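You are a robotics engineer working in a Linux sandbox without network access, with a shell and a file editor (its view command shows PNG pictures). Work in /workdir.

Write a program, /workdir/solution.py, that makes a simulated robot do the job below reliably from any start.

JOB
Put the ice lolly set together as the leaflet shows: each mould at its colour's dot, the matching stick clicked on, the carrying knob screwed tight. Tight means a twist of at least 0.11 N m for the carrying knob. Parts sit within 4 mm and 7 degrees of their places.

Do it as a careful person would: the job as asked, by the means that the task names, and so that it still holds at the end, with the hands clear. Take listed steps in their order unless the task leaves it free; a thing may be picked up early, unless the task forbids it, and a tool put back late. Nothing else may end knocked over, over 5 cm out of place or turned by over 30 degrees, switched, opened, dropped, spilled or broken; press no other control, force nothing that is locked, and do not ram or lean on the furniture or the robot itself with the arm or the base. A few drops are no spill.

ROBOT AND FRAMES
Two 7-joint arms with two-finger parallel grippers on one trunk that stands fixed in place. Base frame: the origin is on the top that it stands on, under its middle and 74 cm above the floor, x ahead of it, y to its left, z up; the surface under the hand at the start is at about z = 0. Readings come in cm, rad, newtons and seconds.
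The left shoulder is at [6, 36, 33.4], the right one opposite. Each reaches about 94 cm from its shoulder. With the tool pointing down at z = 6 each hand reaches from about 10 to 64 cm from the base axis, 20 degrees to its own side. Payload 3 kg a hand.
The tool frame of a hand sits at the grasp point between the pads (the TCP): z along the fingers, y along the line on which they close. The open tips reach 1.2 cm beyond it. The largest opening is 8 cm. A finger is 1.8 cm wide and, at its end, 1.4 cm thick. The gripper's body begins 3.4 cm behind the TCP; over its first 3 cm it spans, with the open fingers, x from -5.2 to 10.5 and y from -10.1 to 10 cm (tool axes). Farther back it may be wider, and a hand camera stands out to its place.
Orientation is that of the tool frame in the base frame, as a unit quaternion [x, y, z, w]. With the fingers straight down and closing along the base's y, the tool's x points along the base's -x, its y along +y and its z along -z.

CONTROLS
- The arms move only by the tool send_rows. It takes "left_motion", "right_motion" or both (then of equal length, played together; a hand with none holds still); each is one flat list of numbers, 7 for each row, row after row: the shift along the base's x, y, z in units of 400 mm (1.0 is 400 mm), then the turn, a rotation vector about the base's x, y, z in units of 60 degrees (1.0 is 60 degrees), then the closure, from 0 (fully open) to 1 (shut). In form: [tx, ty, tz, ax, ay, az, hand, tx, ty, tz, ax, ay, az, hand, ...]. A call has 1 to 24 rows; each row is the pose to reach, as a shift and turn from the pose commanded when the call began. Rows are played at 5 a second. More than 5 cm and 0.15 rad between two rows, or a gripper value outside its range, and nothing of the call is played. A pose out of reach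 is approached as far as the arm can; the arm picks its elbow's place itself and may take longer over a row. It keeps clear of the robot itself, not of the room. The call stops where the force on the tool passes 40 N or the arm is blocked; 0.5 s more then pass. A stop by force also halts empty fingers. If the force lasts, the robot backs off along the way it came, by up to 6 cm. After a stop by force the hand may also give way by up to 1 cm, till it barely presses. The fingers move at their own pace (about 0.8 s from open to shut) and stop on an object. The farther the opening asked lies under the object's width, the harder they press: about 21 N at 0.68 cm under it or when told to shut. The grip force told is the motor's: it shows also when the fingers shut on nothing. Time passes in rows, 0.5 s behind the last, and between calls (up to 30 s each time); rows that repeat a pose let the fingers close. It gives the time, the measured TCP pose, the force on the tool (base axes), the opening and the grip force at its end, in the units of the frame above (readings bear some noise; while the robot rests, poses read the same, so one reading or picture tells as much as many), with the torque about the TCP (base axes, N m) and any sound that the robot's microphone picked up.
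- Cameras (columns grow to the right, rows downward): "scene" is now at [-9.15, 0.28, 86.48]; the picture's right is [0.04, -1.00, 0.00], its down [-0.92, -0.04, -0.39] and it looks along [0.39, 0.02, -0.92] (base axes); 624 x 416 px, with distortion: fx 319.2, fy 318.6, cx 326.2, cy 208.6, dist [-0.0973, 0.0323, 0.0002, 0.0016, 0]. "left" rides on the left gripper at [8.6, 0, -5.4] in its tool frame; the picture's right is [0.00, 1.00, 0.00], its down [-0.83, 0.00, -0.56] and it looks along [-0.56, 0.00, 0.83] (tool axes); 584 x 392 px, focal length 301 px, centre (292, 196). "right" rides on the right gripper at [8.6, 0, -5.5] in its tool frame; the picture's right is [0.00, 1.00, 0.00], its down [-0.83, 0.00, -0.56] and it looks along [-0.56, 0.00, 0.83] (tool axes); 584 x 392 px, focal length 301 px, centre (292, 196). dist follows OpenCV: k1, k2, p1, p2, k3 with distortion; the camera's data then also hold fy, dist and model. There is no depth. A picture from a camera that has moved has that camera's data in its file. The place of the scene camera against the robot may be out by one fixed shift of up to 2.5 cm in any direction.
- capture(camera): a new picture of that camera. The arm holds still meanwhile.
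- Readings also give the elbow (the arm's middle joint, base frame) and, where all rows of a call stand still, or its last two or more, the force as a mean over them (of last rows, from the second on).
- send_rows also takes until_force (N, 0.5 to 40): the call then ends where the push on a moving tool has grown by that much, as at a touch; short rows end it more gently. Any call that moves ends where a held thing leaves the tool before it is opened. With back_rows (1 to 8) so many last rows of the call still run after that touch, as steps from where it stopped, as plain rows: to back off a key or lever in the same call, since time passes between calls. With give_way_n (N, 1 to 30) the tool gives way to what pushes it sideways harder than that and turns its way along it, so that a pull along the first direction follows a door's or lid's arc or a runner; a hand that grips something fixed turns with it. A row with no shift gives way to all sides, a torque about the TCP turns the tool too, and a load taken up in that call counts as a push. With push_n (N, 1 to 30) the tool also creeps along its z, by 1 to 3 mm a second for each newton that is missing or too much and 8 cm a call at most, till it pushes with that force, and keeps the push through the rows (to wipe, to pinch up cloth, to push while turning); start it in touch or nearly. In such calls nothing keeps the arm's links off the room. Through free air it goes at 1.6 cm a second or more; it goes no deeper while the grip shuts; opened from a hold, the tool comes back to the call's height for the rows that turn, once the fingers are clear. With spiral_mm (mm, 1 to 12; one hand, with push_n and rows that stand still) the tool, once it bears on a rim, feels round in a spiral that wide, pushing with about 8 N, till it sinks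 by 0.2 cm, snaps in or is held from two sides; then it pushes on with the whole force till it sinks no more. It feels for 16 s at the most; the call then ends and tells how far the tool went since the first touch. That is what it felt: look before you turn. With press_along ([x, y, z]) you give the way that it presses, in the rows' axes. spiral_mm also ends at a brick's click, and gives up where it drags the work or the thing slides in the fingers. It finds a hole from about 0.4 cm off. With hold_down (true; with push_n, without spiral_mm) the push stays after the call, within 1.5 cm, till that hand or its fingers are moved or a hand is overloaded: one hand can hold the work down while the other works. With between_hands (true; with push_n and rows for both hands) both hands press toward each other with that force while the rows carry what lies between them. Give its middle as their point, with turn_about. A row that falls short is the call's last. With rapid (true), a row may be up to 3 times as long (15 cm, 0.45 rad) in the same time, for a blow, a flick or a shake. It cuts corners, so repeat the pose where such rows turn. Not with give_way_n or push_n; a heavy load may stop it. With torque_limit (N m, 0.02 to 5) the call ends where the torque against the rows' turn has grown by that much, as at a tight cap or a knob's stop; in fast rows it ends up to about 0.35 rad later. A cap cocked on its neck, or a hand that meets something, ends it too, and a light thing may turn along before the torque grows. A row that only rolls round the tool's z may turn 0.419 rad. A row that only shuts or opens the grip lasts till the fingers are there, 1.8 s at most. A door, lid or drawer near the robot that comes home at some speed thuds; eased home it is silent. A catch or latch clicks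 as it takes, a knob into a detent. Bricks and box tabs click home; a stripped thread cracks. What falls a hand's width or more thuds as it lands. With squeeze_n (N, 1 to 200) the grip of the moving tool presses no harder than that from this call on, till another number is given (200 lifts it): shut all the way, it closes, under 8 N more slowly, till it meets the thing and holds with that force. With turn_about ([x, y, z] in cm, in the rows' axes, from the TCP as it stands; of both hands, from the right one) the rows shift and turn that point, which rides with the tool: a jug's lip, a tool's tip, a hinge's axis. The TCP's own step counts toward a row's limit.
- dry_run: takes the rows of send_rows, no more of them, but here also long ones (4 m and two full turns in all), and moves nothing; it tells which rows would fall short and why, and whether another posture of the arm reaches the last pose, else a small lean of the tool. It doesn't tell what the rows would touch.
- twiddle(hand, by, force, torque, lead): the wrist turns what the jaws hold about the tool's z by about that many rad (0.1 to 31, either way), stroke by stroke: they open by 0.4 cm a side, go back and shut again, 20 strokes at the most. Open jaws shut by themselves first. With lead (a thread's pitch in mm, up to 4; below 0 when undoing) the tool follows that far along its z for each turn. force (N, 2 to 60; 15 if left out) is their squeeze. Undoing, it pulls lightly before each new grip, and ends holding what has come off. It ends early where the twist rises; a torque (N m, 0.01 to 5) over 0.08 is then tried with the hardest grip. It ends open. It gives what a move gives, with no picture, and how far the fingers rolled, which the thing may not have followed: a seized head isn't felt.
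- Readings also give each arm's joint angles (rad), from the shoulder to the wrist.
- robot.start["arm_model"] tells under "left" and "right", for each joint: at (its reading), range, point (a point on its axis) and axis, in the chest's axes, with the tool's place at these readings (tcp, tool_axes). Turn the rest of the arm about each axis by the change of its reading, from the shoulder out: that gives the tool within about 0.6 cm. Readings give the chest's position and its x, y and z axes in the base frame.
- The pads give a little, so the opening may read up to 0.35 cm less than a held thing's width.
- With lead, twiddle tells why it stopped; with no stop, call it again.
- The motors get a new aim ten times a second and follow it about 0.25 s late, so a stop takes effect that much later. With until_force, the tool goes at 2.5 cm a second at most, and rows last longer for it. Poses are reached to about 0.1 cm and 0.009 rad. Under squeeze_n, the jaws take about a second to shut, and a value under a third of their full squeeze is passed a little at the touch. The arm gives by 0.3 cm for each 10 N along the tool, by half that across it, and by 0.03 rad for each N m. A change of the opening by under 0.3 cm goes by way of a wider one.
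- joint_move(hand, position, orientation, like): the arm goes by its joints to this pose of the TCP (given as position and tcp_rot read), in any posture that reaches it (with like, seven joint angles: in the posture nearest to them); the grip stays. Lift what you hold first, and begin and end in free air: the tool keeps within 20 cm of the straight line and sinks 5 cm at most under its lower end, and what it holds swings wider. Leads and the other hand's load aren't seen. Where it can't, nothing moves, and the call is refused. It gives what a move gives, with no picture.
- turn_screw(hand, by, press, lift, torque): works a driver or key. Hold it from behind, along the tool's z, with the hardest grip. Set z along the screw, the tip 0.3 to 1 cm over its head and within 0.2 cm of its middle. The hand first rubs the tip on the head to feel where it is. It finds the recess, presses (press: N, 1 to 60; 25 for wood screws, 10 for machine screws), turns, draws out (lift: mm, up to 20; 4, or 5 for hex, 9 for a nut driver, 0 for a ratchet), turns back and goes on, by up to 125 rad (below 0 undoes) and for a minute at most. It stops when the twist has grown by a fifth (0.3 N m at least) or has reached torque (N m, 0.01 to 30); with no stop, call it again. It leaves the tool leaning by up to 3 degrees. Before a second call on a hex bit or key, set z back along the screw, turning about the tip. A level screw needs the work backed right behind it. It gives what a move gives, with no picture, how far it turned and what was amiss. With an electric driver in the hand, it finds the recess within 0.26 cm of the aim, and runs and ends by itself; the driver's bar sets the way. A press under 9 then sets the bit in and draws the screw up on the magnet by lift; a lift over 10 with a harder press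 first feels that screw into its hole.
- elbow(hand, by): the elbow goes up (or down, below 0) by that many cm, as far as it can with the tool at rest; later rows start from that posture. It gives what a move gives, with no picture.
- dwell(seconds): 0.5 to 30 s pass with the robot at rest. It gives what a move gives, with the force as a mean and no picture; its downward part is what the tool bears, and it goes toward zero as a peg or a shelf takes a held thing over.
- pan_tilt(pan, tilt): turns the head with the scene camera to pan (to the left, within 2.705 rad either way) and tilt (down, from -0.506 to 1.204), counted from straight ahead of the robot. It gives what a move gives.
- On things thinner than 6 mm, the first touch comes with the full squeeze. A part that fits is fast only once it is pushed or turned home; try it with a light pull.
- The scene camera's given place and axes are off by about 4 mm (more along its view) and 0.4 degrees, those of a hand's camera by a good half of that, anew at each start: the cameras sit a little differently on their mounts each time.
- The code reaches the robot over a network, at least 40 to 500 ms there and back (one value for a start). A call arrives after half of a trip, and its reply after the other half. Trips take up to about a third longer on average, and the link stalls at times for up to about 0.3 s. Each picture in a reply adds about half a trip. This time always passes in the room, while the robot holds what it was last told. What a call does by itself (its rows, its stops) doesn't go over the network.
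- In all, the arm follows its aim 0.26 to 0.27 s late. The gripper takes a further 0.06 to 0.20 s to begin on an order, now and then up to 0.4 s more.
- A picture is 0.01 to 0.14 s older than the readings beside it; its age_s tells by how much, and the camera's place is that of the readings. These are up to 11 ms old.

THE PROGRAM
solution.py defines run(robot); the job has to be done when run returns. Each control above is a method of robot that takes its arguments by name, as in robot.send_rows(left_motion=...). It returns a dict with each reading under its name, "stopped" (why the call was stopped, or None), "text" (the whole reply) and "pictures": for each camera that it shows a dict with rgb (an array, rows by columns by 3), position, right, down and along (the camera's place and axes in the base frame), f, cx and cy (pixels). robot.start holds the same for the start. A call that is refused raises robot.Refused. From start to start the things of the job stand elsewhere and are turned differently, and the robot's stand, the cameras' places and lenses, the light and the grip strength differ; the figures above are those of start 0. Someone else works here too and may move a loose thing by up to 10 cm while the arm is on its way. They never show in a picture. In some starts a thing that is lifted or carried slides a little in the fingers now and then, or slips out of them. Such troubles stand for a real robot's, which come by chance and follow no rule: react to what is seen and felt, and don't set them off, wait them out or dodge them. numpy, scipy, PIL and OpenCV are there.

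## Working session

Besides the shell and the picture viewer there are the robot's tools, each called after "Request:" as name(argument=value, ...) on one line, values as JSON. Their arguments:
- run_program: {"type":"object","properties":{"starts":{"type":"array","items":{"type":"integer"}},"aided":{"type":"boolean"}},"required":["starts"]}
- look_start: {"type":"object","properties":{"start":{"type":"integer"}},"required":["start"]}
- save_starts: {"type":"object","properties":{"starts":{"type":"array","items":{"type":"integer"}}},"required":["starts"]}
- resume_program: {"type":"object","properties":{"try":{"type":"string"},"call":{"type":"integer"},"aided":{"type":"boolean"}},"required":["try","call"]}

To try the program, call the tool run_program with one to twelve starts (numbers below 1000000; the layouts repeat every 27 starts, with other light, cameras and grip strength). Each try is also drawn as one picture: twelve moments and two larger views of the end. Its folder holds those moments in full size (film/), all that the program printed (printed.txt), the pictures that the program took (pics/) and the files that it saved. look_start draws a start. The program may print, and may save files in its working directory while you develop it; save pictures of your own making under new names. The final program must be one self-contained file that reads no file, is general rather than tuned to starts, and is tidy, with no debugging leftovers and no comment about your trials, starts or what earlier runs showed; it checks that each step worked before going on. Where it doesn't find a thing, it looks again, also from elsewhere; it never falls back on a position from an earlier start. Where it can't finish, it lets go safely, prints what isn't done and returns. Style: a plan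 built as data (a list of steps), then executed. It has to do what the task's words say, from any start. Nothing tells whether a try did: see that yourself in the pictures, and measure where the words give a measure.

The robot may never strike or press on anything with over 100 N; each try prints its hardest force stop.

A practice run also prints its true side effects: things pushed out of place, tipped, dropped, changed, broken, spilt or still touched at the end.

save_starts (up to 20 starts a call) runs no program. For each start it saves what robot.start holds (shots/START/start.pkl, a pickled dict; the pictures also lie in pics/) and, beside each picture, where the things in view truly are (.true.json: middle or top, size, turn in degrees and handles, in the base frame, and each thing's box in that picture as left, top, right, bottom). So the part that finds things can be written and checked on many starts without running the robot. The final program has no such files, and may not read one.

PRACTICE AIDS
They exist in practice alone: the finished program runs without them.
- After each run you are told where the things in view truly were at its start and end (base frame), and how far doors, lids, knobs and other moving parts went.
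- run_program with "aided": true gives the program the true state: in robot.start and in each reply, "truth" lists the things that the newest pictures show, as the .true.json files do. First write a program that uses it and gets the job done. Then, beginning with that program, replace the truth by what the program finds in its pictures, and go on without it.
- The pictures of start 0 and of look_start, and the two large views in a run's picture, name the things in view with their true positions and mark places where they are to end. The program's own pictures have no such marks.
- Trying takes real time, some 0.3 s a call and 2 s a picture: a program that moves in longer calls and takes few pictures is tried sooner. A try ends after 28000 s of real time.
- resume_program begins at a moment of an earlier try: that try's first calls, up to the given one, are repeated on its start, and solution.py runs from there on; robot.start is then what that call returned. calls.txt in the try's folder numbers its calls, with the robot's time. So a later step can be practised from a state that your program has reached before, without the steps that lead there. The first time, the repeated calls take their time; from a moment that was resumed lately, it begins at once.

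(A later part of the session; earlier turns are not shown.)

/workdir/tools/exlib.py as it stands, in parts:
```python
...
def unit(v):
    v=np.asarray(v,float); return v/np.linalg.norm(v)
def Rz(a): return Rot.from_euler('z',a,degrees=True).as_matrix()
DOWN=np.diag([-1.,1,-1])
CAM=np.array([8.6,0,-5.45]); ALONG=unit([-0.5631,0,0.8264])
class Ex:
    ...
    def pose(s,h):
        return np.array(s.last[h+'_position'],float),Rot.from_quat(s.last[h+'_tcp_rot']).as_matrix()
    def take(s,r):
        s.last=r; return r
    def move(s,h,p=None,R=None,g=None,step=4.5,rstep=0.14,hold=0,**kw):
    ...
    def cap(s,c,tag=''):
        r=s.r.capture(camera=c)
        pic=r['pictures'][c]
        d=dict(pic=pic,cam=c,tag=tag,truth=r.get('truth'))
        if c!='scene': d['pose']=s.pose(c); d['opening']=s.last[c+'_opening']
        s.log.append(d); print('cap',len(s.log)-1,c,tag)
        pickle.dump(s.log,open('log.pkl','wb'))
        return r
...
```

View /workdir/view/leaf.png

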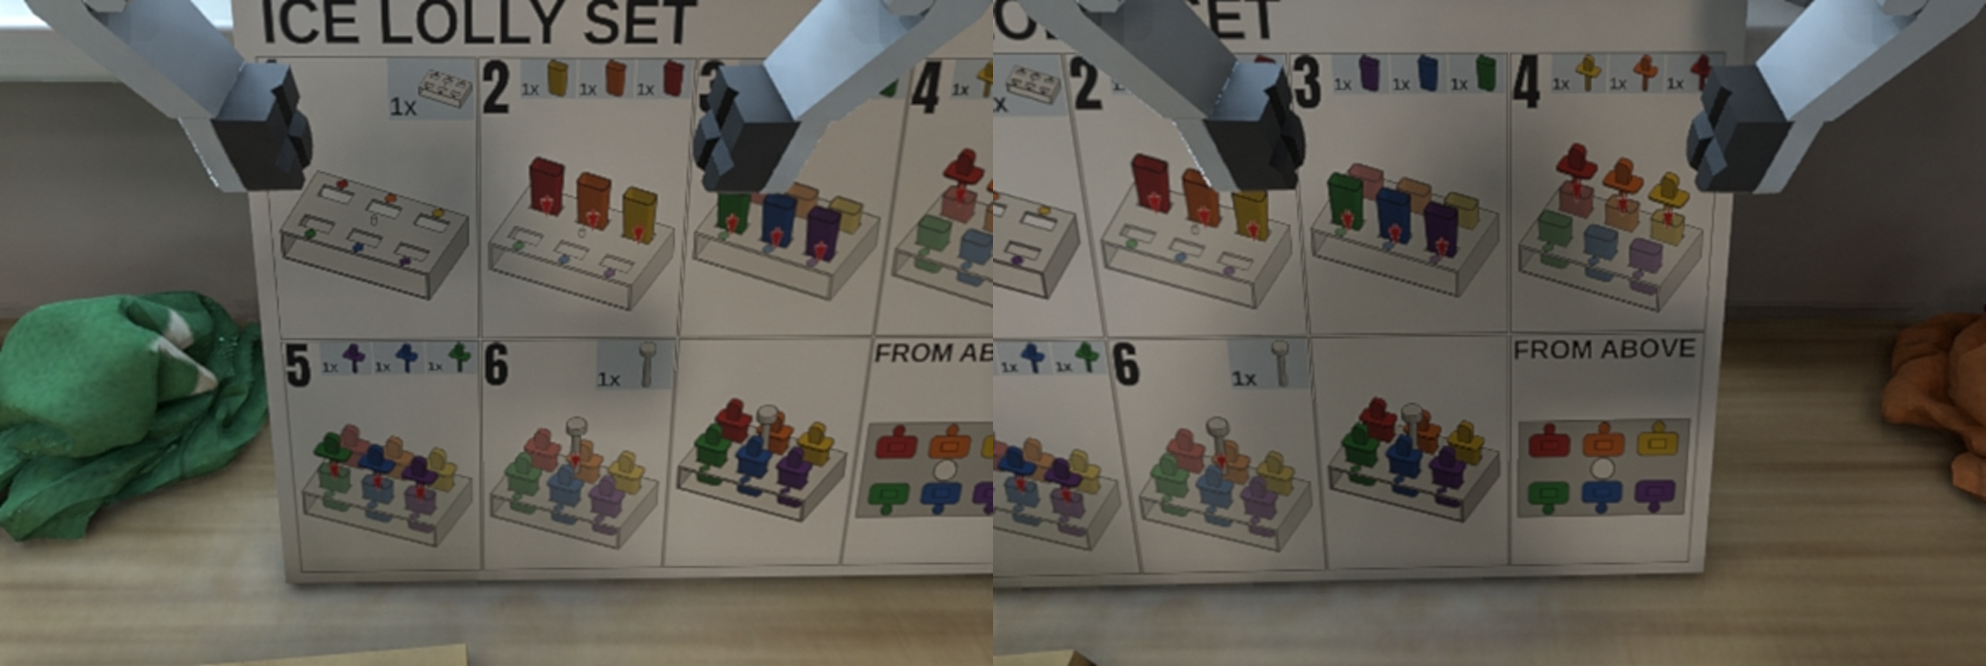

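View /workdir/view/a.png

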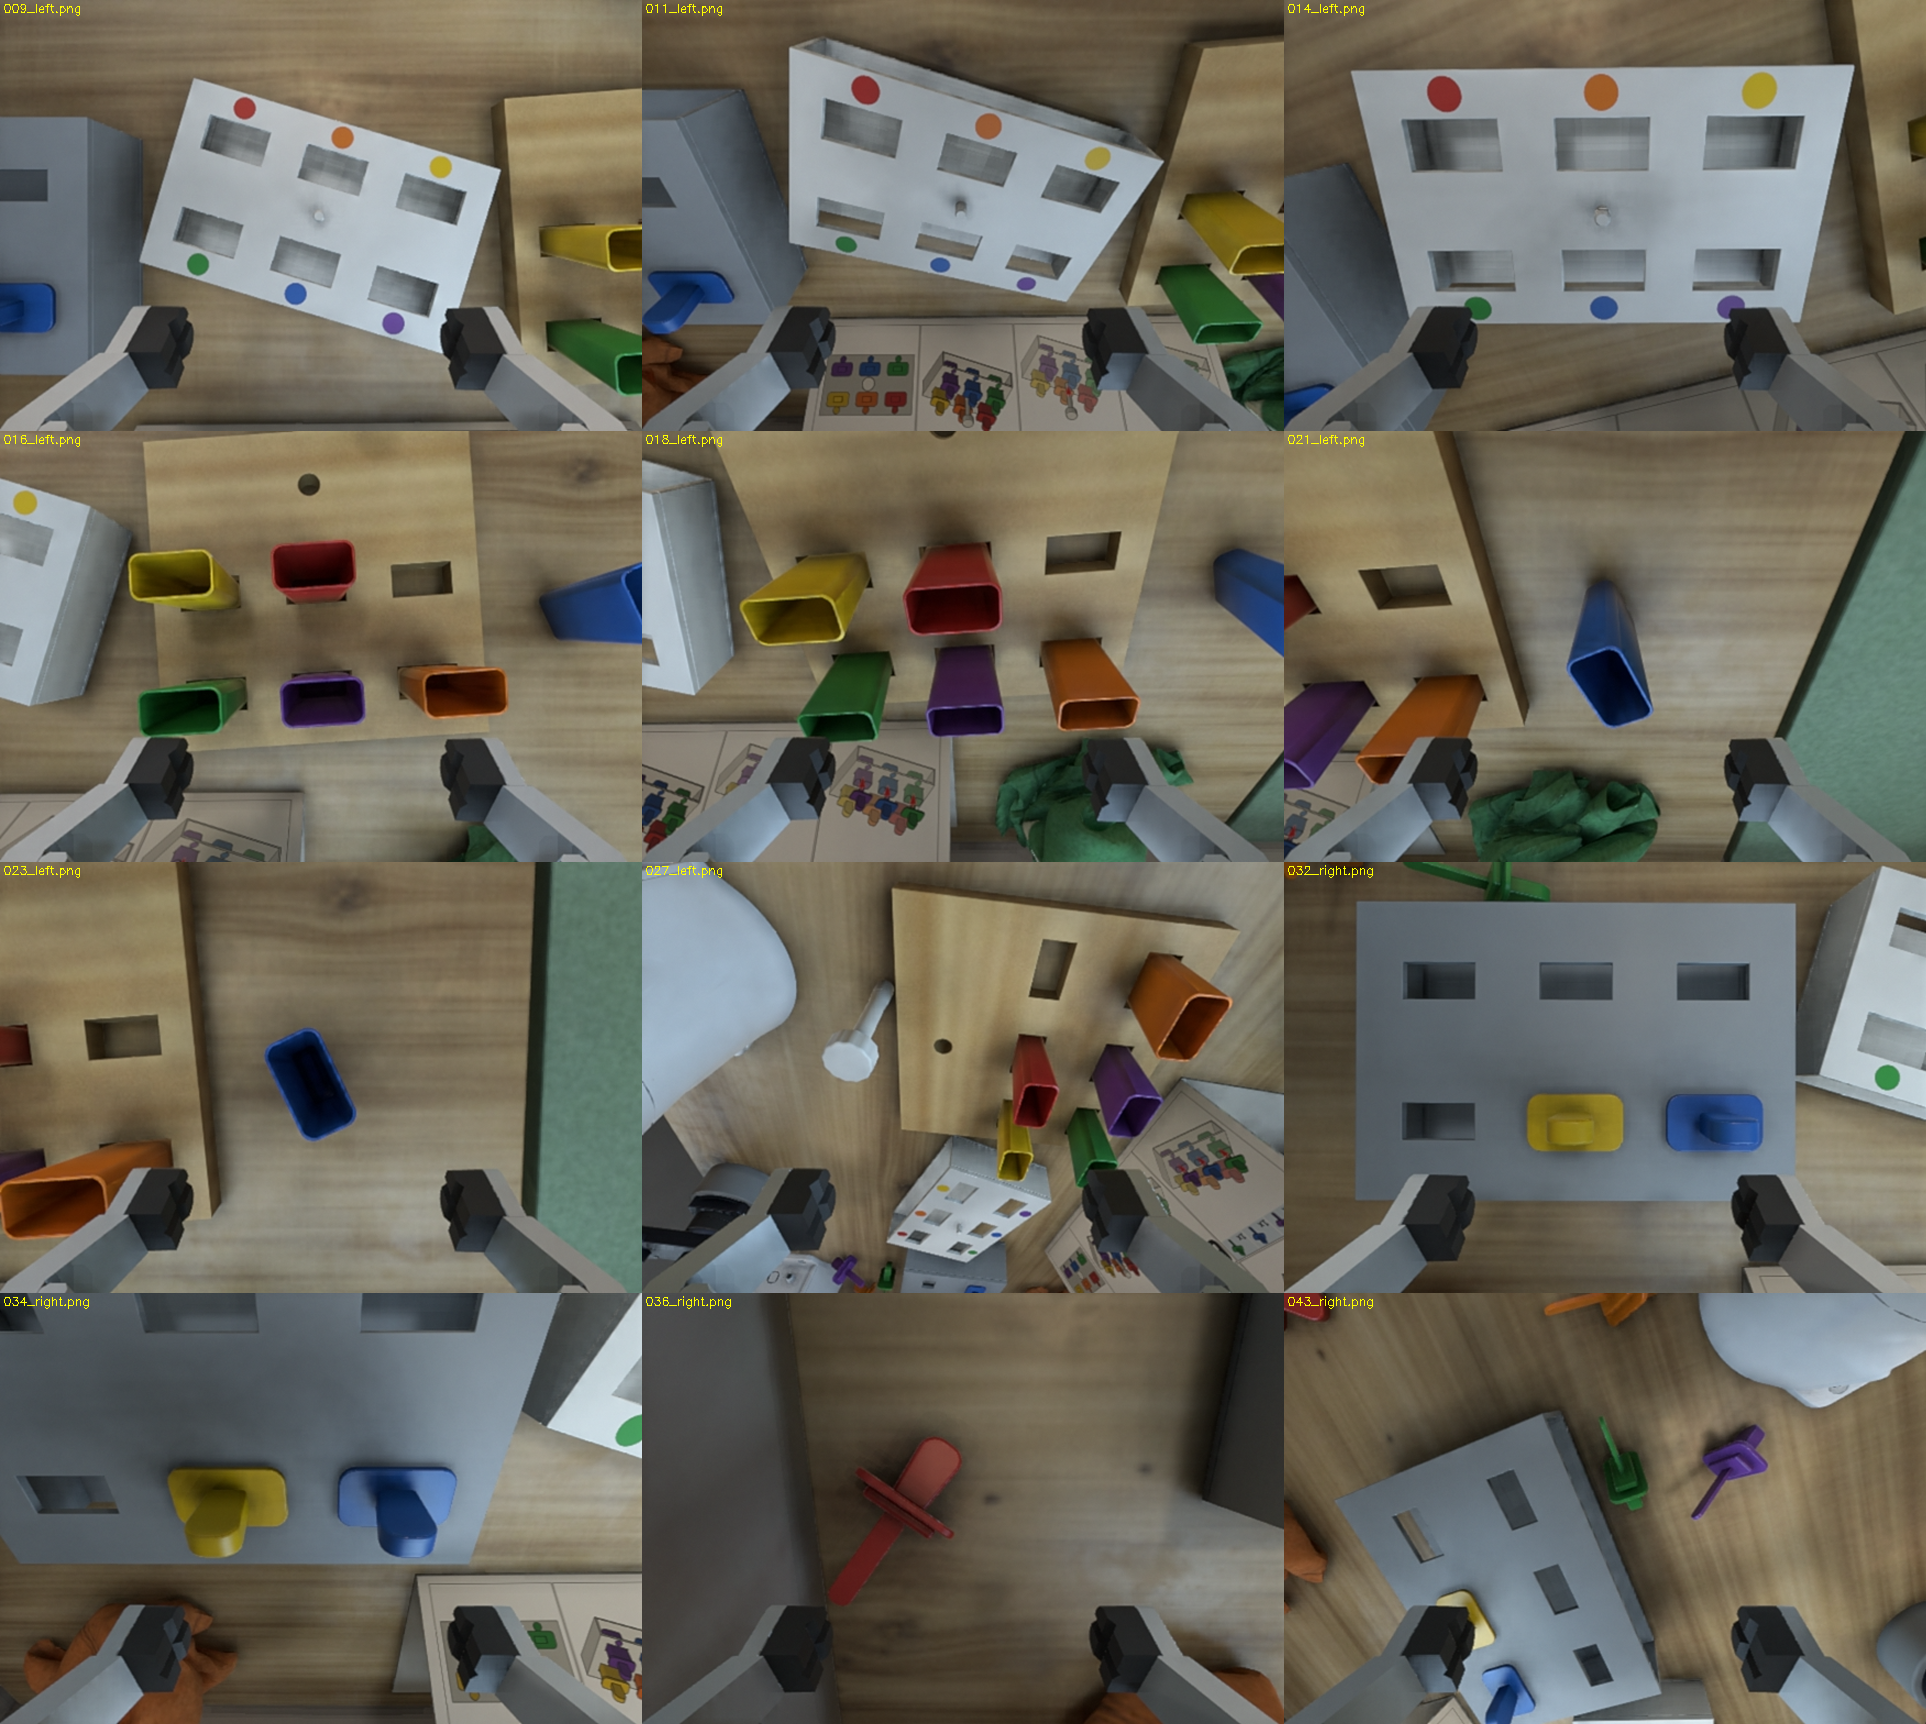

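```bash
cd /workdir; cat > tools/kin0.py <<'E'
import pickle, numpy as np
from scipy.spatial.transform import Rotation as Rot
np.set_printoptions(precision=3,suppress=True,linewidth=200)
for s in (0,5,17):
  d=pickle.load(open(f'shots/{s}/start.pkl','rb'))
  for h in ('left','right'):
    m=d['arm_model'][h]
    P=np.array(m['point']);A=np.array(m['axis']);A/=np.linalg.norm(A,axis=1)[:,None]
    R=np.eye(3);t=np.zeros(3);P0=[];A0=[]
    for i in range(7):
        p=R@P[i]+t;a=R@A[i];P0.append(p);A0.append(a)
        Q=Rot.from_rotvec(-a*m['at'][i]).as_matrix()
        R=Q@R;t=Q@(t-p)+p
    print(s,h,d['chest position'],np.array(m['at'])-d[h+'_joint angles'], np.array(m['tcp'])+d['chest position']-d[h+'_position'])
    if s==0 or 1:
        print(np.array(P0).T,np.array(A0).T,R@m['tcp']+t,(R@np.array(m['tool_axes']).T).round(3).tolist(),sep='\n')
  print(d['arm_model']['right']['range'])
E
python3 tools/kin0.py | head -60
python3 - <<'E'
import pickle
for s in range(27):
    d=pickle.load(open(f'/workdir/shots/{s}/start.pkl','rb'))
    p=d['pictures']
    print(s,d['left_position'],d['right_position'],d['left_tcp_rot'],d['chest position'],d['arm_model']['left']['point'][0],p['scene']['position'],p['scene']['f'],p['left']['f'],p['right']['f'],d['head pan, tilt'],'dist' in p['left'])
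E
```

```text
0 left [-0.0, 0.0, 33.41] [ 0.001 -0.     0.    -0.001  0.    -0.    -0.001] [ 0.02 -0.02  0.03]
[[ 6.     6.     6.006 14.254  6.007  6.007 -2.792]
 [36.    36.    35.998 36.001 36.002 36.002 35.996]
 [ 0.     0.    31.603 31.604 70.007 70.007 80.708]]
[[ 0. -0. -0. -0. -0.  0. -0.]
 [ 0.  1.  0.  1. -0.  1.  0.]
 [-1.  0. -1.  0. -1.  0. -1.]]
[-2.79  35.995 90.708]
[[1.0, 0.0, 0.0], [-0.0, 1.0, -0.0], [-0.0, 0.0, 1.0]]
0 right [-0.0, 0.0, 33.41] [-0.001 -0.001 -0.     0.     0.    -0.001  0.   ] [-0.01 -0.03  0.03]
[[  6.      6.      5.996  14.253   5.999   5.999  -2.802]
 [-36.    -36.    -36.001 -36.002 -35.998 -35.998 -36.002]
 [  0.      0.     31.603  31.606  70.003  70.003  80.702]]
[[ 0. -0. -0.  0. -0. -0. -0.]
 [ 0.  1.  0.  1. -0.  1. -0.]
 [ 1.  0.  1. -0.  1.  0.  1.]]
[ -2.803 -36.002  90.702]
[[1.0, 0.0, -0.0], [-0.0, 1.0, -0.0], [0.0, 0.0, 1.0]]
[[-2.86234, 2.86234], [-1.72788, 1.72788], [-2.86234, 2.86234], [0.10472, 3.03687], [-2.86234, 2.86234], [-0.57596, 3.12414], [-3.64774, 2.07694]]
5 left [0.02, 0.0, 33.4] [-0.001 -0.     0.     0.     0.    -0.     0.   ] [0.03 0.   0.02]
[[ 6.     6.     5.994 14.245  5.987  5.987 -2.82 ]
 [36.    36.    36.002 35.996 35.995 35.995 35.998]
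 [ 0.     0.    31.6   31.603 70.    70.    80.699]]
[[ 0.  0.  0. -0.  0. -0.  0.]
 [ 0.  1.  0.  1.  0.  1.  0.]
 [-1.  0. -1.  0. -1.  0. -1.]]
[-2.822 35.996 90.699]
[[1.0, -0.0, -0.0], [0.0, 1.0, -0.0], [0.0, 0.0, 1.0]]
5 right [0.02, 0.0, 33.4] [-0.001 -0.001  0.001  0.001 -0.     0.    -0.001] [ 0.03 -0.01  0.01]
[[  6.      6.      5.998  14.253   6.005   6.005  -2.801]
 [-36.    -36.    -36.004 -36.005 -35.993 -35.993 -35.991]
 [  0.      0.     31.602  31.604  70.005  70.005  80.705]]
[[ 0.  0.  0.  0.  0.  0. -0.]
 [ 0.  1. -0.  1.  0.  1.  0.]
 [ 1.  0.  1. -0.  1. -0.  1.]]
[ -2.791 -35.99   90.705]
[[1.0, 0.0, -0.0], [-0.0, 1.0, 0.0], [0.0, -0.0, 1.0]]
[[-2.86234, 2.86234], [-1.72788, 1.72788], [-2.86234, 2.86234], [0.10472, 3.03687], [-2.86234, 2.86234], [-0.57596, 3.12414], [-3.64774, 2.07694]]
17 left [-0.01, -0.01, 33.4] [-0.001  0.    -0.001 -0.001  0.     0.     0.001] [ 0.   -0.03 -0.02]
[[ 6.     6.     6.    14.247  6.004  6.004 -2.796]
 [36.    36.    36.003 36.002 35.999 35.999 36.004]
 [ 0.     0.    31.607 31.607 70.008 70.008 80.708]]
[[ 0.  0. -0.  0.  0.  0. -0.]
 [ 0.  1.  0.  1.  0.  1.  0.]
 [-1.  0. -1. -0. -1.  0. -1.]]
[-2.796 36.004 90.708]
[[1.0, 0.0, 0.0], [-0.0, 1.0, -0.0], [-0.0, 0.0, 1.0]]
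17 right [-0.01, -0.01, 33.4] [-0.     0.001  0.001  0.     0.001  0.     0.001] [-0.02 -0.02  0.02]
[[  6.      6.      6.006  14.25    5.991   5.991  -2.811]
 [-36.    -36.    -35.999 -36.003 -36.    -36.    -36.001]
 [  0.      0.     31.605  31.602  70.001  70.001  80.701]]
[[ 0.  0. -0.  0. -0.  0. -0.]
 [ 0.  1. -0.  1.  0.  1. -0.]
 [ 1.  0.  1.  0.  1.  0.  1.]]
[ -2.811 -36.002  90.701]
[[1.0, 0.0, -0.0], [-0.0, 1.0, -0.0], [0.0, 0.0, 1.0]]
[[-2.86234, 2.86234], [-1.72788, 1.72788], [-2.86234, 2.86234], [0.10472, 3.03687], [-2.86234, 2.86234], [-0.57596, 3.12414], [-3.64774, 2.07694]]
0 [45.77, 29.35, 31.5] [58.62, -16.01, 28.26] [-0.001, 1.0, 0.0, 0.0] [-0.0, 0.0, 33.41] [6.0, 36.0, 0.0] [-9.15  0.28 86.48] 319.2 301.3 301.3 [0.042, 1.169] False
1 [58.44, 26.91, 35.35] [60.32, -19.02, 30.33] [0.0, 1.0, 0.0, 0.0] [-0.01, -0.01, 33.41] [6.0, 36.0, 0.0] [-8.29 -0.54 87.17] 280.4 301.3 301.3 [-0.07, 1.075] False
2 [51.46, 31.61, 33.46] [47.9, -7.69, 27.0] [0.0, 1.0, -0.001, 0.0] [0.01, 0.01, 33.39] [6.0, 36.0, 0.0] [-9.39  0.94 86.37] 319.2 301.3 301.3 [0.141, 1.187] False
3 [48.34, 23.41, 30.29] [49.66, -23.09, 32.49] [0.0, 1.0, 0.0, 0.0] [-0.01, 0.0, 33.4] [6.0, 36.0, 0.0] [-8.78 -0.12 86.75] 295.7 301.3 301.3 [-0.017, 1.129] False
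4 [58.43, 38.09, 34.34] [63.32, -14.64, 35.26] [0.0, 1.0, 0.0, 0.0] [-0.0, -0.01, 33.4] [6.0, 36.0, 0.0] [-8.37  0.25 87.08] 297.4 301.3 301.3 [0.033, 1.086] False
5 [58.36, 28.21, 28.61] [49.14, -25.43, 35.62] [0.0, 1.0, 0.0, 0.0] [0.02, 0.0, 33.4] [6.0, 36.0, 0.0] [-8.48 -3.16 87.55] 326.6 301.3 301.3 [-0.398, 1.026] False
6 [60.08, 6.44, 29.58] [47.22, -37.54, 29.31] [0.0, 1.0, 0.0, 0.0] [-0.01, -0.0, 33.41] [6.0, 36.0, 0.0] [-8.7  -0.73 86.85] 275.1 301.3 301.3 [-0.099, 1.117] False
7 [51.38, 35.27, 26.05] [64.27, -15.77, 29.04] [0.0, 1.0, 0.0, 0.0] [0.01, -0.0, 33.39] [6.0, 36.0, 0.0] [-8.53 -0.34 86.95] 301.5 301.3 301.3 [-0.045, 1.103] False
8 [58.37, 9.44, 28.32] [45.79, -24.92, 29.81] [-0.001, 1.0, 0.0, 0.0] [0.0, 0.01, 33.4] [6.0, 36.0, 0.0] [-8.97 -1.61 86.75] 287.3 301.3 301.3 [-0.225, 1.131] False
9 [52.13, 27.33, 35.43] [54.01, -27.46, 34.07] [0.0, 1.0, 0.0, 0.0] [-0.01, -0.0, 33.4] [6.0, 36.0, 0.0] [-9.23 -1.12 86.49] 289.9 301.3 301.3 [-0.164, 1.168] False
10 [60.1, 27.79, 28.25] [58.93, -24.61, 33.53] [0.0, 1.0, 0.0, 0.0] [0.01, -0.0, 33.38] [6.0, 36.0, 0.0] [-8.86  0.26 86.7 ] 315.3 301.3 301.3 [0.037, 1.138] False
11 [49.64, 16.94, 30.11] [55.92, -20.33, 26.37] [0.0, 1.0, 0.0, 0.0] [-0.01, -0.01, 33.39] [6.0, 36.0, 0.0] [-8.84 -0.64 86.73] 335.3 301.3 301.3 [-0.087, 1.134] False
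12 [50.88, 19.08, 29.61] [64.14, -25.04, 33.58] [0.0, 1.0, 0.0, 0.0] [0.01, 0.0, 33.39] [6.0, 36.0, 0.0] [-8.84 -0.53 86.71] 290.3 301.3 301.3 [-0.073, 1.134] False
13 [55.85, 25.59, 31.84] [69.44, -36.01, 24.07] [0.0, 1.0, 0.0, 0.0] [-0.01, -0.01, 33.4] [6.0, 36.0, 0.0] [-8.970e+00  4.000e-02  8.661e+01] 275.0 301.3 301.3 [0.005, 1.15] False
14 [57.55, 4.5, 26.37] [51.42, -44.97, 33.14] [0.0, 1.0, 0.0, 0.0] [0.0, -0.01, 33.41] [6.0, 36.0, 0.0] [-8.79 -1.4  86.85] 322.5 301.3 301.3 [-0.192, 1.115] False
15 [51.41, 17.76, 31.0] [53.47, -30.68, 36.37] [0.0, 1.0, 0.0, 0.0] [0.01, -0.0, 33.39] [6.0, 36.0, 0.0] [-8.71 -0.25 86.8 ] 272.9 301.3 301.3 [-0.035, 1.122] False
16 [53.14, 17.55, 26.18] [56.73, -39.52, 31.43] [0.0, 1.0, 0.0, 0.0] [-0.01, 0.02, 33.39] [6.0, 36.0, 0.0] [-8.91 -2.04 86.87] 321.2 301.3 301.3 [-0.281, 1.114] False
17 [67.86, 16.98, 34.97] [44.24, -35.17, 29.62] [0.0, 1.0, 0.0, 0.0] [-0.01, -0.01, 33.4] [6.0, 36.0, 0.0] [-9.19 -2.2  86.7 ] 272.2 301.3 301.3 [-0.312, 1.136] False
18 [59.91, 19.91, 36.85] [59.28, -26.3, 29.27] [0.0, 1.0, 0.0, 0.0] [0.0, 0.01, 33.4] [6.0, 36.0, 0.0] [-8.85 -0.43 86.72] 356.4 301.3 301.3 [-0.061, 1.136] False
19 [47.29, 20.43, 32.13] [57.31, -36.01, 24.08] [0.0, 1.0, 0.0, 0.0] [-0.0, -0.01, 33.39] [6.0, 36.0, 0.0] [-9.09 -0.81 86.56] 354.6 301.3 301.3 [-0.117, 1.157] False
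20 [49.7, 20.09, 32.69] [51.36, -13.73, 30.12] [0.0, 1.0, 0.0, 0.0] [0.01, 0.01, 33.42] [6.0, 36.0, 0.0] [-8.99  0.41 86.6 ] 337.7 301.3 301.3 [0.058, 1.152] False
21 [57.23, 26.61, 34.4] [50.45, -27.95, 33.82] [0.0, 1.0, 0.0, 0.0] [-0.01, -0.02, 33.39] [6.0, 36.0, 0.0] [-8.74 -0.27 86.78] 367.1 301.3 301.3 [-0.037, 1.126] False
22 [56.44, 16.83, 34.4] [59.98, -28.59, 32.38] [0.0, 1.0, 0.0, 0.0] [0.01, -0.01, 33.4] [6.0, 36.0, 0.0] [-8.86 -0.89 86.74] 345.7 301.3 301.3 [-0.124, 1.131] False
23 [56.96, 9.15, 27.47] [50.74, -37.45, 30.93] [0.0, 1.0, 0.0, 0.0] [-0.01, 0.02, 33.4] [6.0, 36.0, 0.0] [-8.69 -0.68 86.86] 300.9 301.3 301.3 [-0.093, 1.117] False
24 [54.75, 11.73, 26.49] [57.24, -27.62, 31.18] [0.0, 1.0, 0.0, 0.0] [0.01, -0.01, 33.39] [6.0, 36.0, 0.0] [-8.35  0.97 87.15] 357.5 301.3 301.3 [0.126, 1.077] False
25 [55.82, 4.23, 33.12] [50.9, -34.31, 26.31] [-0.001, 1.0, 0.0, 0.0] [-0.01, 0.01, 33.4] [6.0, 36.0, 0.0] [-8.43 -1.34 87.14] 283.4 301.3 301.3 [-0.175, 1.079] False
26 [53.94, 15.19, 33.13] [51.42, -30.41, 28.43] [0.0, 1.0, 0.0, 0.0] [0.01, 0.01, 33.41] [6.0, 36.0, 0.0] [-8.63 -1.4  86.97] 293.2 301.3 301.3 [-0.187, 1.1] False
```

```bash
cd /workdir; cat > tools/ortho.py <<'E'
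import pickle, numpy as np, cv2, json
def cam(p):
    return np.array(p['position'],float), np.array([p['right'],p['down'],p['along']],float)
def project(p,X):
    c,R=cam(p); Y=(np.asarray(X,float)-c)@R.T
    x=Y[...,0]/Y[...,2]; y=Y[...,1]/Y[...,2]
    if p.get('dist') is not None:
        k1,k2,p1,p2,k3=p['dist']; r=x*x+y*y; g=1+k1*r+k2*r*r+k3*r**3
        x,y=x*g+2*p1*x*y+p2*(r+2*x*x), y*g+p1*(r+2*y*y)+2*p2*x*y
    return np.stack([p['cx']+p['f']*x,p['cy']+p.get('fy',p['f'])*y],-1)
def ortho(p,o,u,v,w,h,ppc,grid=1,gain=1):
    a=(np.arange(int(w*ppc))+.5)/ppc-w/2; b=h/2-(np.arange(int(h*ppc))+.5)/ppc
    X=np.array(o)+a[None,:,None]*np.array(u)+b[:,None,None]*np.array(v)
    uv=project(p,X).astype(np.float32)
    im=cv2.remap(np.ascontiguousarray(p['rgb'][...,::-1]),uv[...,0],uv[...,1],cv2.INTER_CUBIC)
    im=np.clip(im*float(gain),0,255).astype(np.uint8)
    if grid:
        ov=im.copy()
        for x in np.arange(-int(w/2/grid),int(w/2/grid)+1)*grid:
            c=int(round((x+w/2)*ppc-.5)); cv2.line(ov,(c,0),(c,im.shape[0]),(0,255,255),1); cv2.putText(im,'%g'%x,(c+2,12),0,.4,(255,255,0))
        for y in np.arange(-int(h/2/grid),int(h/2/grid)+1)*grid:
            c=int(round((h/2-y)*ppc-.5)); cv2.line(ov,(0,c),(im.shape[1],c),(0,255,255),1); cv2.putText(im,'%g'%y,(2,c-2),0,.4,(255,255,0))
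        im=cv2.addWeighted(im,.75,ov,.25,0)
    return im
def loadpic(f):
    p=json.load(open(f[:-4]+'.json')); p['rgb']=cv2.imread(f)[...,::-1].copy(); return p
E
python3 - <<'E'
import sys; sys.path.insert(0,'/workdir/tools')
from ortho import *
L=pickle.load(open('/workdir/runs/003_start0/log.pkl','rb'))
a=np.radians(73);u=[np.cos(a),np.sin(a),0];v=[-np.sin(a),np.cos(a),0]
i1=ortho(L[3]['pic'],[32.5,6.2,6.3],u,v,26,16,38)
i2=ortho(L[11]['pic'],[34.5,-21.5,6.8],[0,-1,0],[1,0,0],26,18,38)
cv2.imwrite('/workdir/view/a.png',np.vstack([i1,i2]))
ims=[]
for s in (0,9,17,6):
    d=pickle.load(open(f'/workdir/shots/{s}/start.pkl','rb'))
    ims.append(ortho(d['pictures']['scene'],[40,0,0],[0,-1,0],[1,0,0],160,110,6,10,1.3))
cv2.imwrite('/workdir/view/b.png',np.vstack([np.hstack(ims[:2]),np.hstack(ims[2:])]))
E
```

```text
(no output)
```

View /workdir/view/a.png

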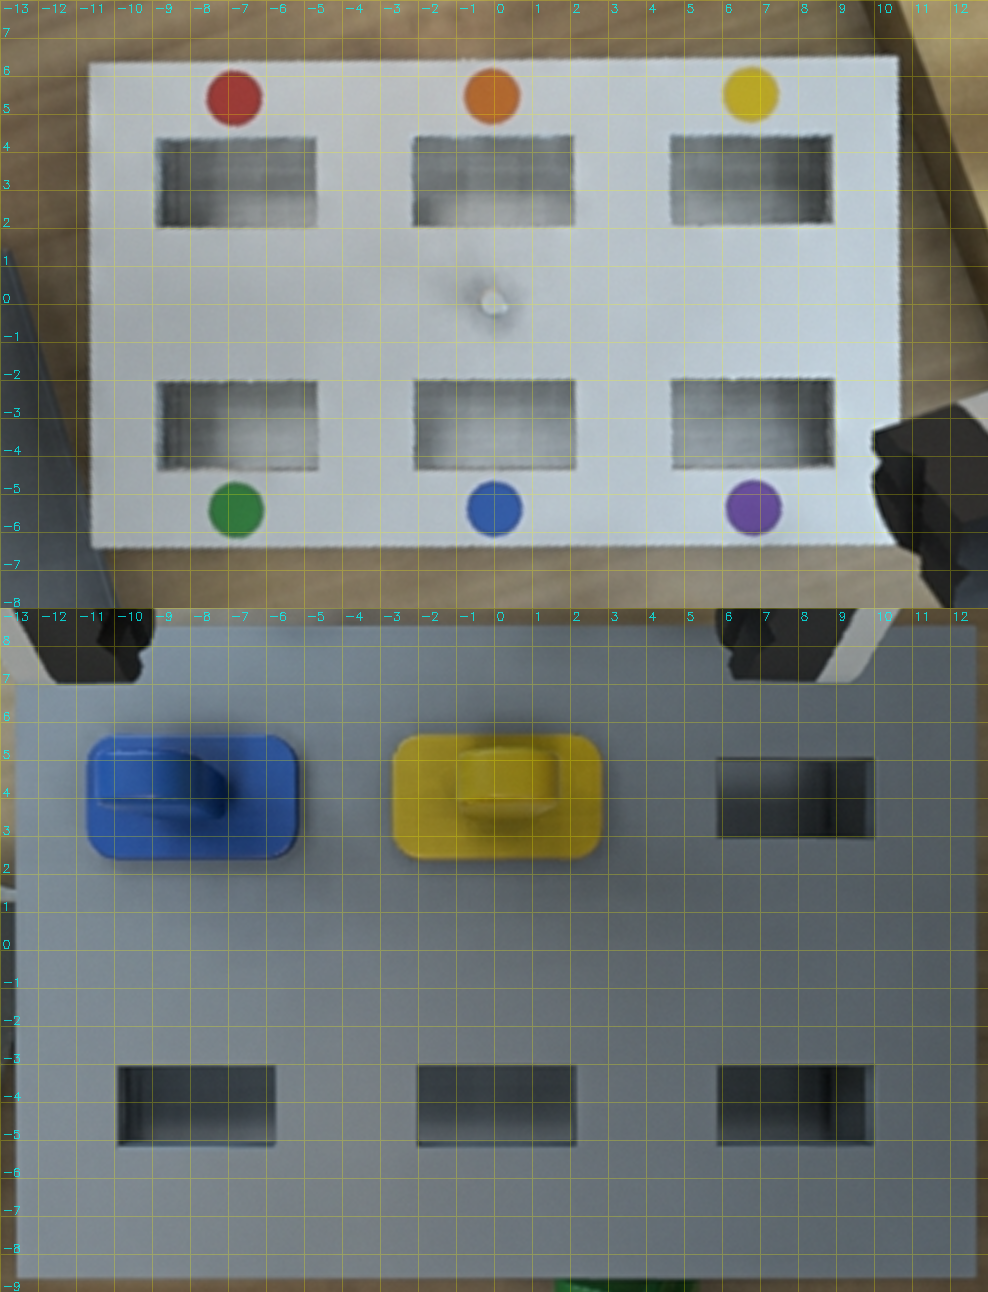

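View /workdir/view/b.png

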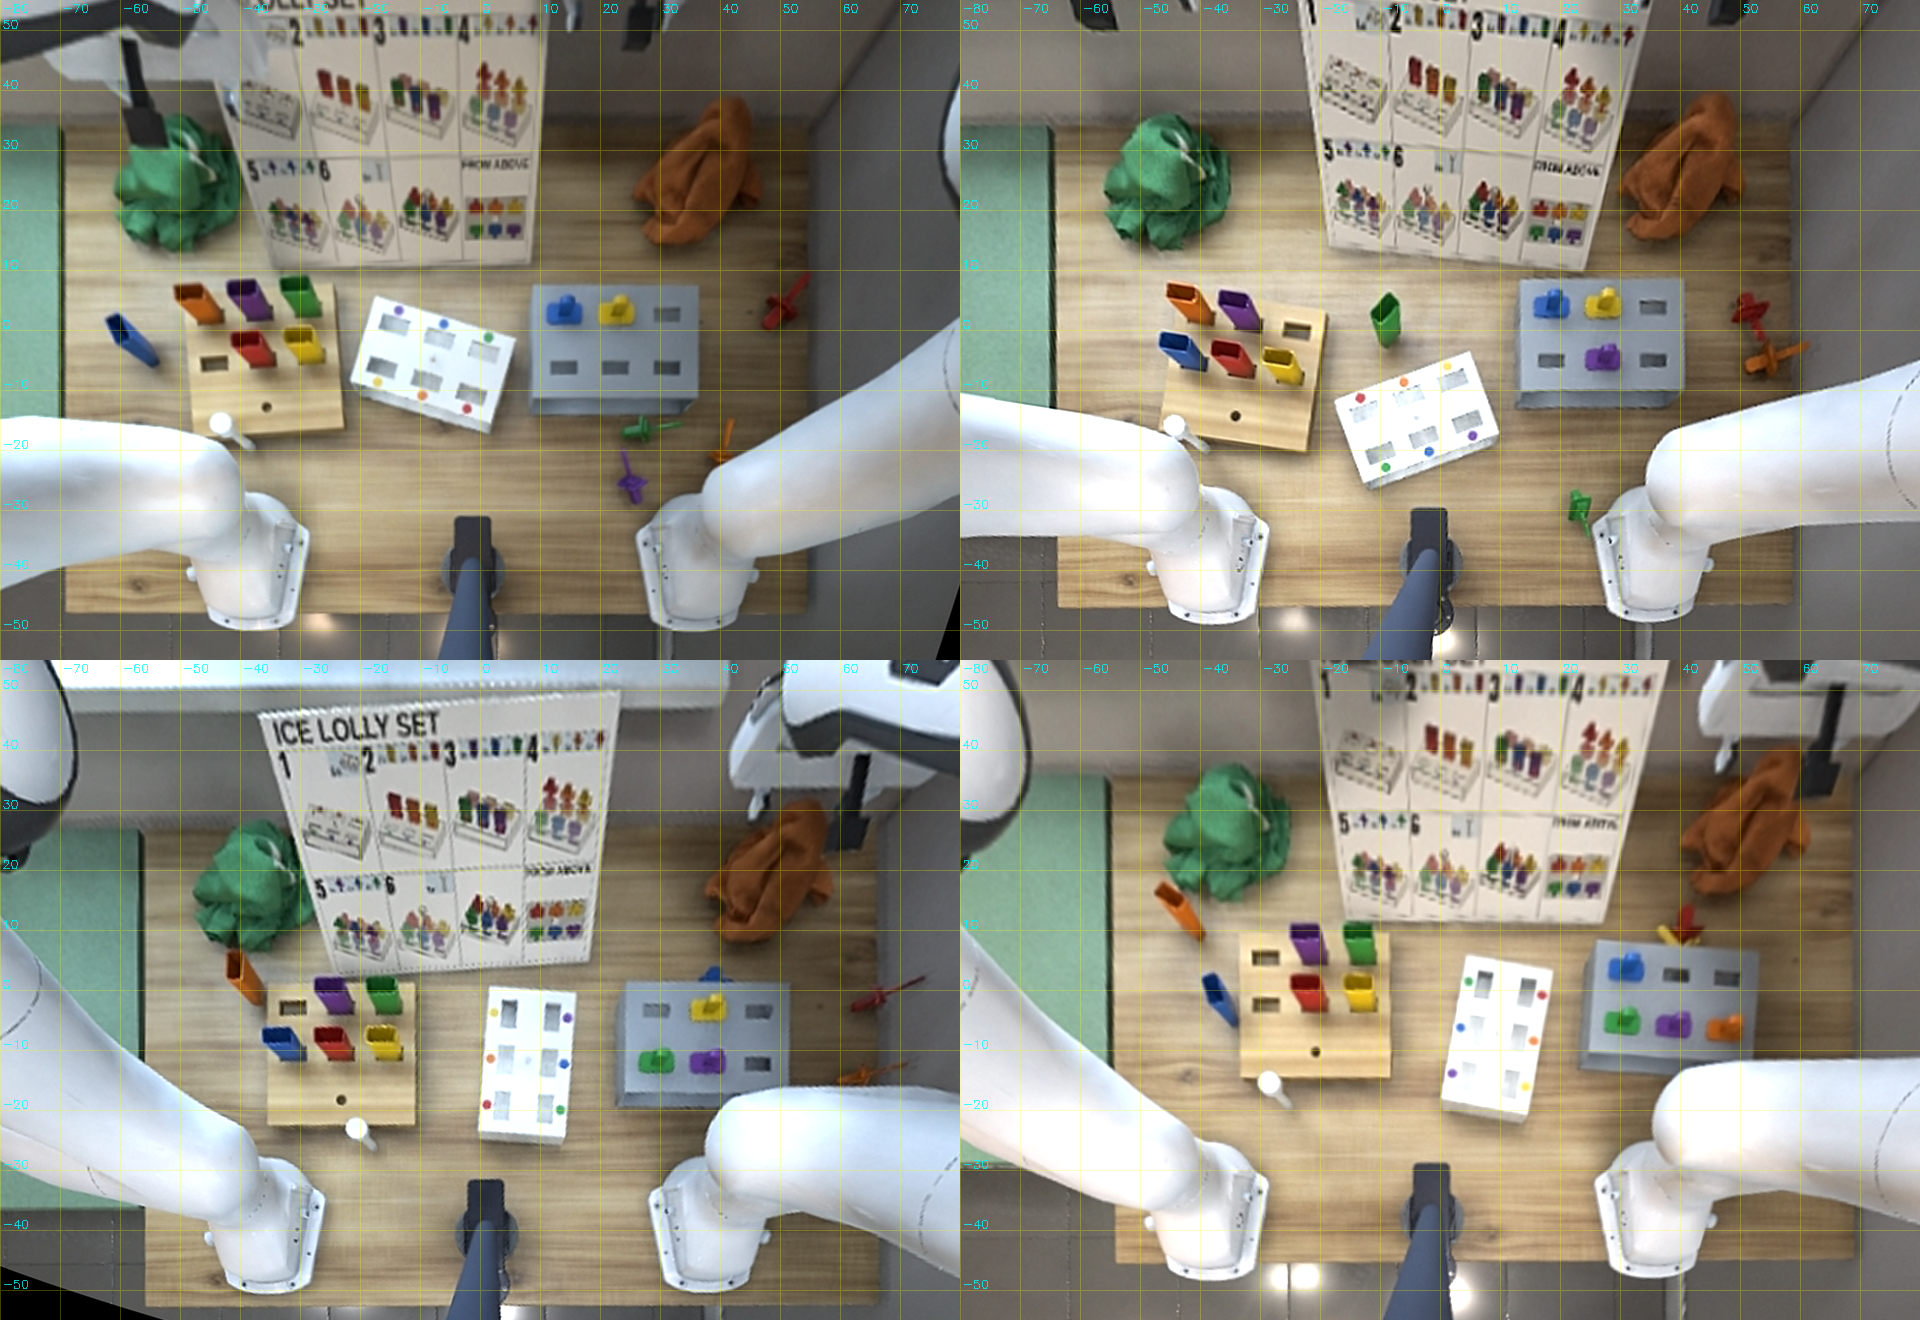

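```bash
cd /workdir; cat >> tools/exlib.py <<'E'
SH={'left':np.array([6,36,33.4]),'right':np.array([6,-36,33.4])}
SG={'left':np.array([-1,1,-1,1,-1,1,-1.]),'right':np.ones(7)}
LIM=np.array([[-2.86234, 2.86234], [-1.72788, 1.72788], [-2.86234, 2.86234], [0.10472, 3.03687], [-2.86234, 2.86234], [-0.57596, 3.12414], [-3.64774, 2.07694]])
def rz(a):
    c,s=np.cos(a),np.sin(a);R=np.zeros(np.shape(a)+(3,3));R[...,0,0]=R[...,1,1]=c;R[...,0,1]=-s;R[...,1,0]=s;R[...,2,2]=1;return R
def ry(a):
    c,s=np.cos(a),np.sin(a);R=np.zeros(np.shape(a)+(3,3));R[...,0,0]=R[...,2,2]=c;R[...,0,2]=s;R[...,2,0]=-s;R[...,1,1]=1;return R
OFF=np.array([[0,0,0],[0,0,0],[0,0,0],[8.25,0,31.6],[-8.25,0,38.4],[0,0,0],[-8.8,0,20.7]])
def fk(h,q):
    q=np.asarray(q)*SG[h];R=np.eye(3);p=SH[h];out=[]
    for i in range(7):
        p=p+R@OFF[i];R=R@(ry if i%2 else rz)(q[...,i]);out.append((p,R))
    return out
def ik(h,p,R):
    q7=np.arange(-3.62,2.06,0.04)*SG[h][6]
    R6=R@rz(-q7);d=p-R6@OFF[6]-SH[h]
    A,B=np.linalg.norm(OFF[3]),np.linalg.norm(OFF[4]);out=[]
    with np.errstate(invalid='ignore'):
        q4=0.46703+np.arccos(((d*d).sum(-1)-A*A-B*B)/(2*A*B))
        u=ry(-q4)@OFF[3]+OFF[4];d6=np.einsum('nji,nj->ni',R6,d)
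        for s6 in (1,-1):
            q6=-np.arctan2(d6[:,0],d6[:,2])+s6*np.arccos(u[:,2]/np.hypot(d6[:,0],d6[:,2]))
            v=np.einsum('nij,nj->ni',ry(q6),d6)
            q5=np.arctan2(u[:,1],u[:,0])-np.arctan2(v[:,1],v[:,0])
            R3=R6@ry(-q6)@rz(-q5)@ry(-q4)
            for s2 in (1,-1):
                q=np.stack([np.arctan2(s2*R3[:,1,2],s2*R3[:,0,2]),s2*np.arccos(np.clip(R3[:,2,2],-1,1)),np.arctan2(s2*R3[:,2,1],-s2*R3[:,2,0]),q4,q5,q6,q7],-1)*SG[h]
                q=(q-LIM[:,0])%(2*np.pi)+LIM[:,0]
                out.append(q[((q>LIM[:,0]+.08)&(q<LIM[:,1]-.08)).all(1)])
    return np.concatenate(out)
def best(s,h,poses):
    q0=np.array(s.last[h+'_joint angles']);b=None
    for p,R in poses:
        q=ik(h,np.array(p,float),R)
        if not len(q): continue
        el=fk(h,q)[3][0]
        c=((q-q0)**2).sum(1)*.3+q[:,2]**2+.1*q[:,4]**2+np.clip(abs(el[:,1])-40,0,99)*.5*(h=='right')+np.clip(22-abs(el[:,1]),0,99)*.5
        i=c.argmin()
        if b is None or c[i]<b[0]: b=(c[i],q[i],np.array(p,float),R)
    return b
def jm(s,h,p=None,R=None,poses=None):
    b=best(s,h,poses or [(p,R)])
    if b is None: print('NO IK'); return None
    _,q,p,R=b; t0=s.last['time']; q0=np.array(s.last[h+'_joint angles'])
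    try: r=s.take(s.r.joint_move(hand=h,position=p.tolist(),orientation=Rot.from_matrix(R).as_quat().tolist(),like=q.tolist()))
    except s.r.Refused as e: print('REFUSED',e); return None
    print(h,'jm',p.round(1),'err',(s.pose(h)[0]-p).round(2),'q',q.round(2),'dq',(np.array(r[h+'_joint angles'])-q).round(2),'maxmove %.2f dt %.1f'%(abs(q-q0).max(),r['time']-t0),r['stopped'])
    return r
CR=np.array([[0,1,0],[-0.8264,0,-0.5631],[-0.5631,0,0.8264]])
def camposes(target,dirn,dist,rolls):
    a=unit(dirn);out=[]
    r0=unit(np.cross([0,0,-1.],a)) if abs(a[2])<.99 else np.array([0,1.,0])
    for roll in rolls:
        r=Rot.from_rotvec(a*np.radians(roll)).apply(r0);C=np.array([r,np.cross(a,r),a])
        R=Rot.from_matrix(C.T@CR).as_matrix();out.append((np.array(target)-a*dist-R@CAM,R))
    return out
def cap2(s,c,tag=''):
    r=s.cap(c,tag); s.log[-1]['state']={k:v for k,v in s.last.items() if k not in('pictures','text','truth')}; pickle.dump(s.log,open('log.pkl','wb')); return r
def say(r):
    print('   >>',r['stopped'],{k:v for k,v in r.items() if k not in('pictures','text','truth','stopped') and not k.startswith(('left_','right_','chest','head'))})
def tr(s,name):
    for t in s.r.capture(camera='scene')['truth']:
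        if name in t['name']: print('TRUTH',t['name'],t['centre'],t.get('yaw'),t.get('tilt'))
E
cat tools/exlib.py > solution.py; cat >> solution.py <<'E'
def run(robot):
    e=Ex(robot); t00=time.time()
    rack=np.array([32.5,6.2,0]); RK=Rz(73)
    jm(e,'right',[40,-25,30],DOWN)
    # mould
    Rg=Rz(-86)@DOWN
    jm(e,'left',[34.3,25.8,16],Rg)
    e.move('left',g=0.35,hold=2)
    e.move('left',[34.3,25.8,7.3],Rg,step=2,hold=1); cap2(e,'left','pre grasp')
    r=e.move('left',g=1); print(r['left_gripper_force']); say(r)
    e.move('left',[34.3,25.8,18],Rg,hold=1); cap2(e,'left','held mould')
    jm(e,'left',[36,8,26],DOWN)
    jm(e,'right',poses=camposes([36,8,24],[0,1,0],17,[0])); cap2(e,'right','mould side')
    jm(e,'left',[36,8,26],Rz(-90)@DOWN); cap2(e,'right','mould side2')
    jm(e,'right',poses=camposes([36,8,32],[0,1,0],32,[0])); cap2(e,'right','hand')
    jm(e,'left',[36,8,26],Rz(0)@DOWN); cap2(e,'right','hand')
    jm(e,'left',[36,8,26],Rz(90)@DOWN); cap2(e,'right','hand')
    cap2(e,'scene','hand')
    jm(e,'right',[40,-25,30],DOWN)
    slot=rack+RK@[7.2,3.4,0]; Ri=Rz(73-180)@DOWN
    jm(e,'left',slot+[0,0,15],Ri); e.move('left',slot+[0,0,13.5],Ri,hold=1); cap2(e,'left','over slot')
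    r=e.move('left',slot+[0,0,6],Ri,step=1,until_force=4); say(r); cap2(e,'left','in slot')
    e.move('left',g=0.35,hold=1)
    e.move('left',slot+[0,0,18],Ri,hold=1); cap2(e,'left','after'); tr(e,'yellow lolly m'); tr(e,'rack')
    jm(e,'left',[36,25,30],DOWN)
    print('real',time.time()-t00)
    # stick
    Rg=Rz(90)@DOWN
    jm(e,'right',[38.5,-21.5,17],Rg); e.move('right',g=0.5,hold=1)
    e.move('right',[38.5,-21.5,9.2],Rg,step=2,hold=1)
    r=e.move('right',g=1); print(r['right_gripper_force'])
    e.move('right',[38.5,-21.5,20],Rg,hold=1); cap2(e,'right','held stick')
    jm(e,'right',[36,-8,26],DOWN)
    jm(e,'left',poses=camposes([36,-8,23],[0,-1,0],16,[0])); cap2(e,'left','stick side')
    jm(e,'right',[36,-8,26],Rz(90)@DOWN); cap2(e,'left','stick side2')
    jm(e,'right',[36,-8,26],Rz(45)@DOWN); cap2(e,'left','stick side3')
    jm(e,'left',[36,40,30],DOWN)
    Ri=Rz(73)@DOWN
    jm(e,'right',slot+[0,0,19],Ri); e.move('right',slot+[0,0,18],Ri,hold=1); cap2(e,'right','over mould')
    r=e.move('right',slot+[0,0,9],Ri,step=1,until_force=3); say(r); cap2(e,'right','touch')
    for k in range(8):
        p,_=e.pose('right'); r=e.move('right',[slot[0],slot[1],p[2]-0.12],Ri,hold=2); say(r)
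        if abs(r['right_wrist_force'][2])>22: break
    cap2(e,'right','pressed')
    e.move('right',g=0.5,hold=1)
    e.move('right',slot+[0,0,22],Ri,hold=1); cap2(e,'right','after'); tr(e,'yellow'); tr(e,'rack')
    jm(e,'right',[40,-25,30],DOWN)
    print('real',time.time()-t00)
    # knob
    k=np.array([20.6,36.4,0])
    poses=[(k+[0,0,9.6],Rz(a)@ry(np.radians(l))@DOWN) for a in range(0,360,30) for l in (0,)]
    for p,R in poses: print(len(ik('left',p,R)),end=' ')
    print()
E
```

```text
(no output)
```

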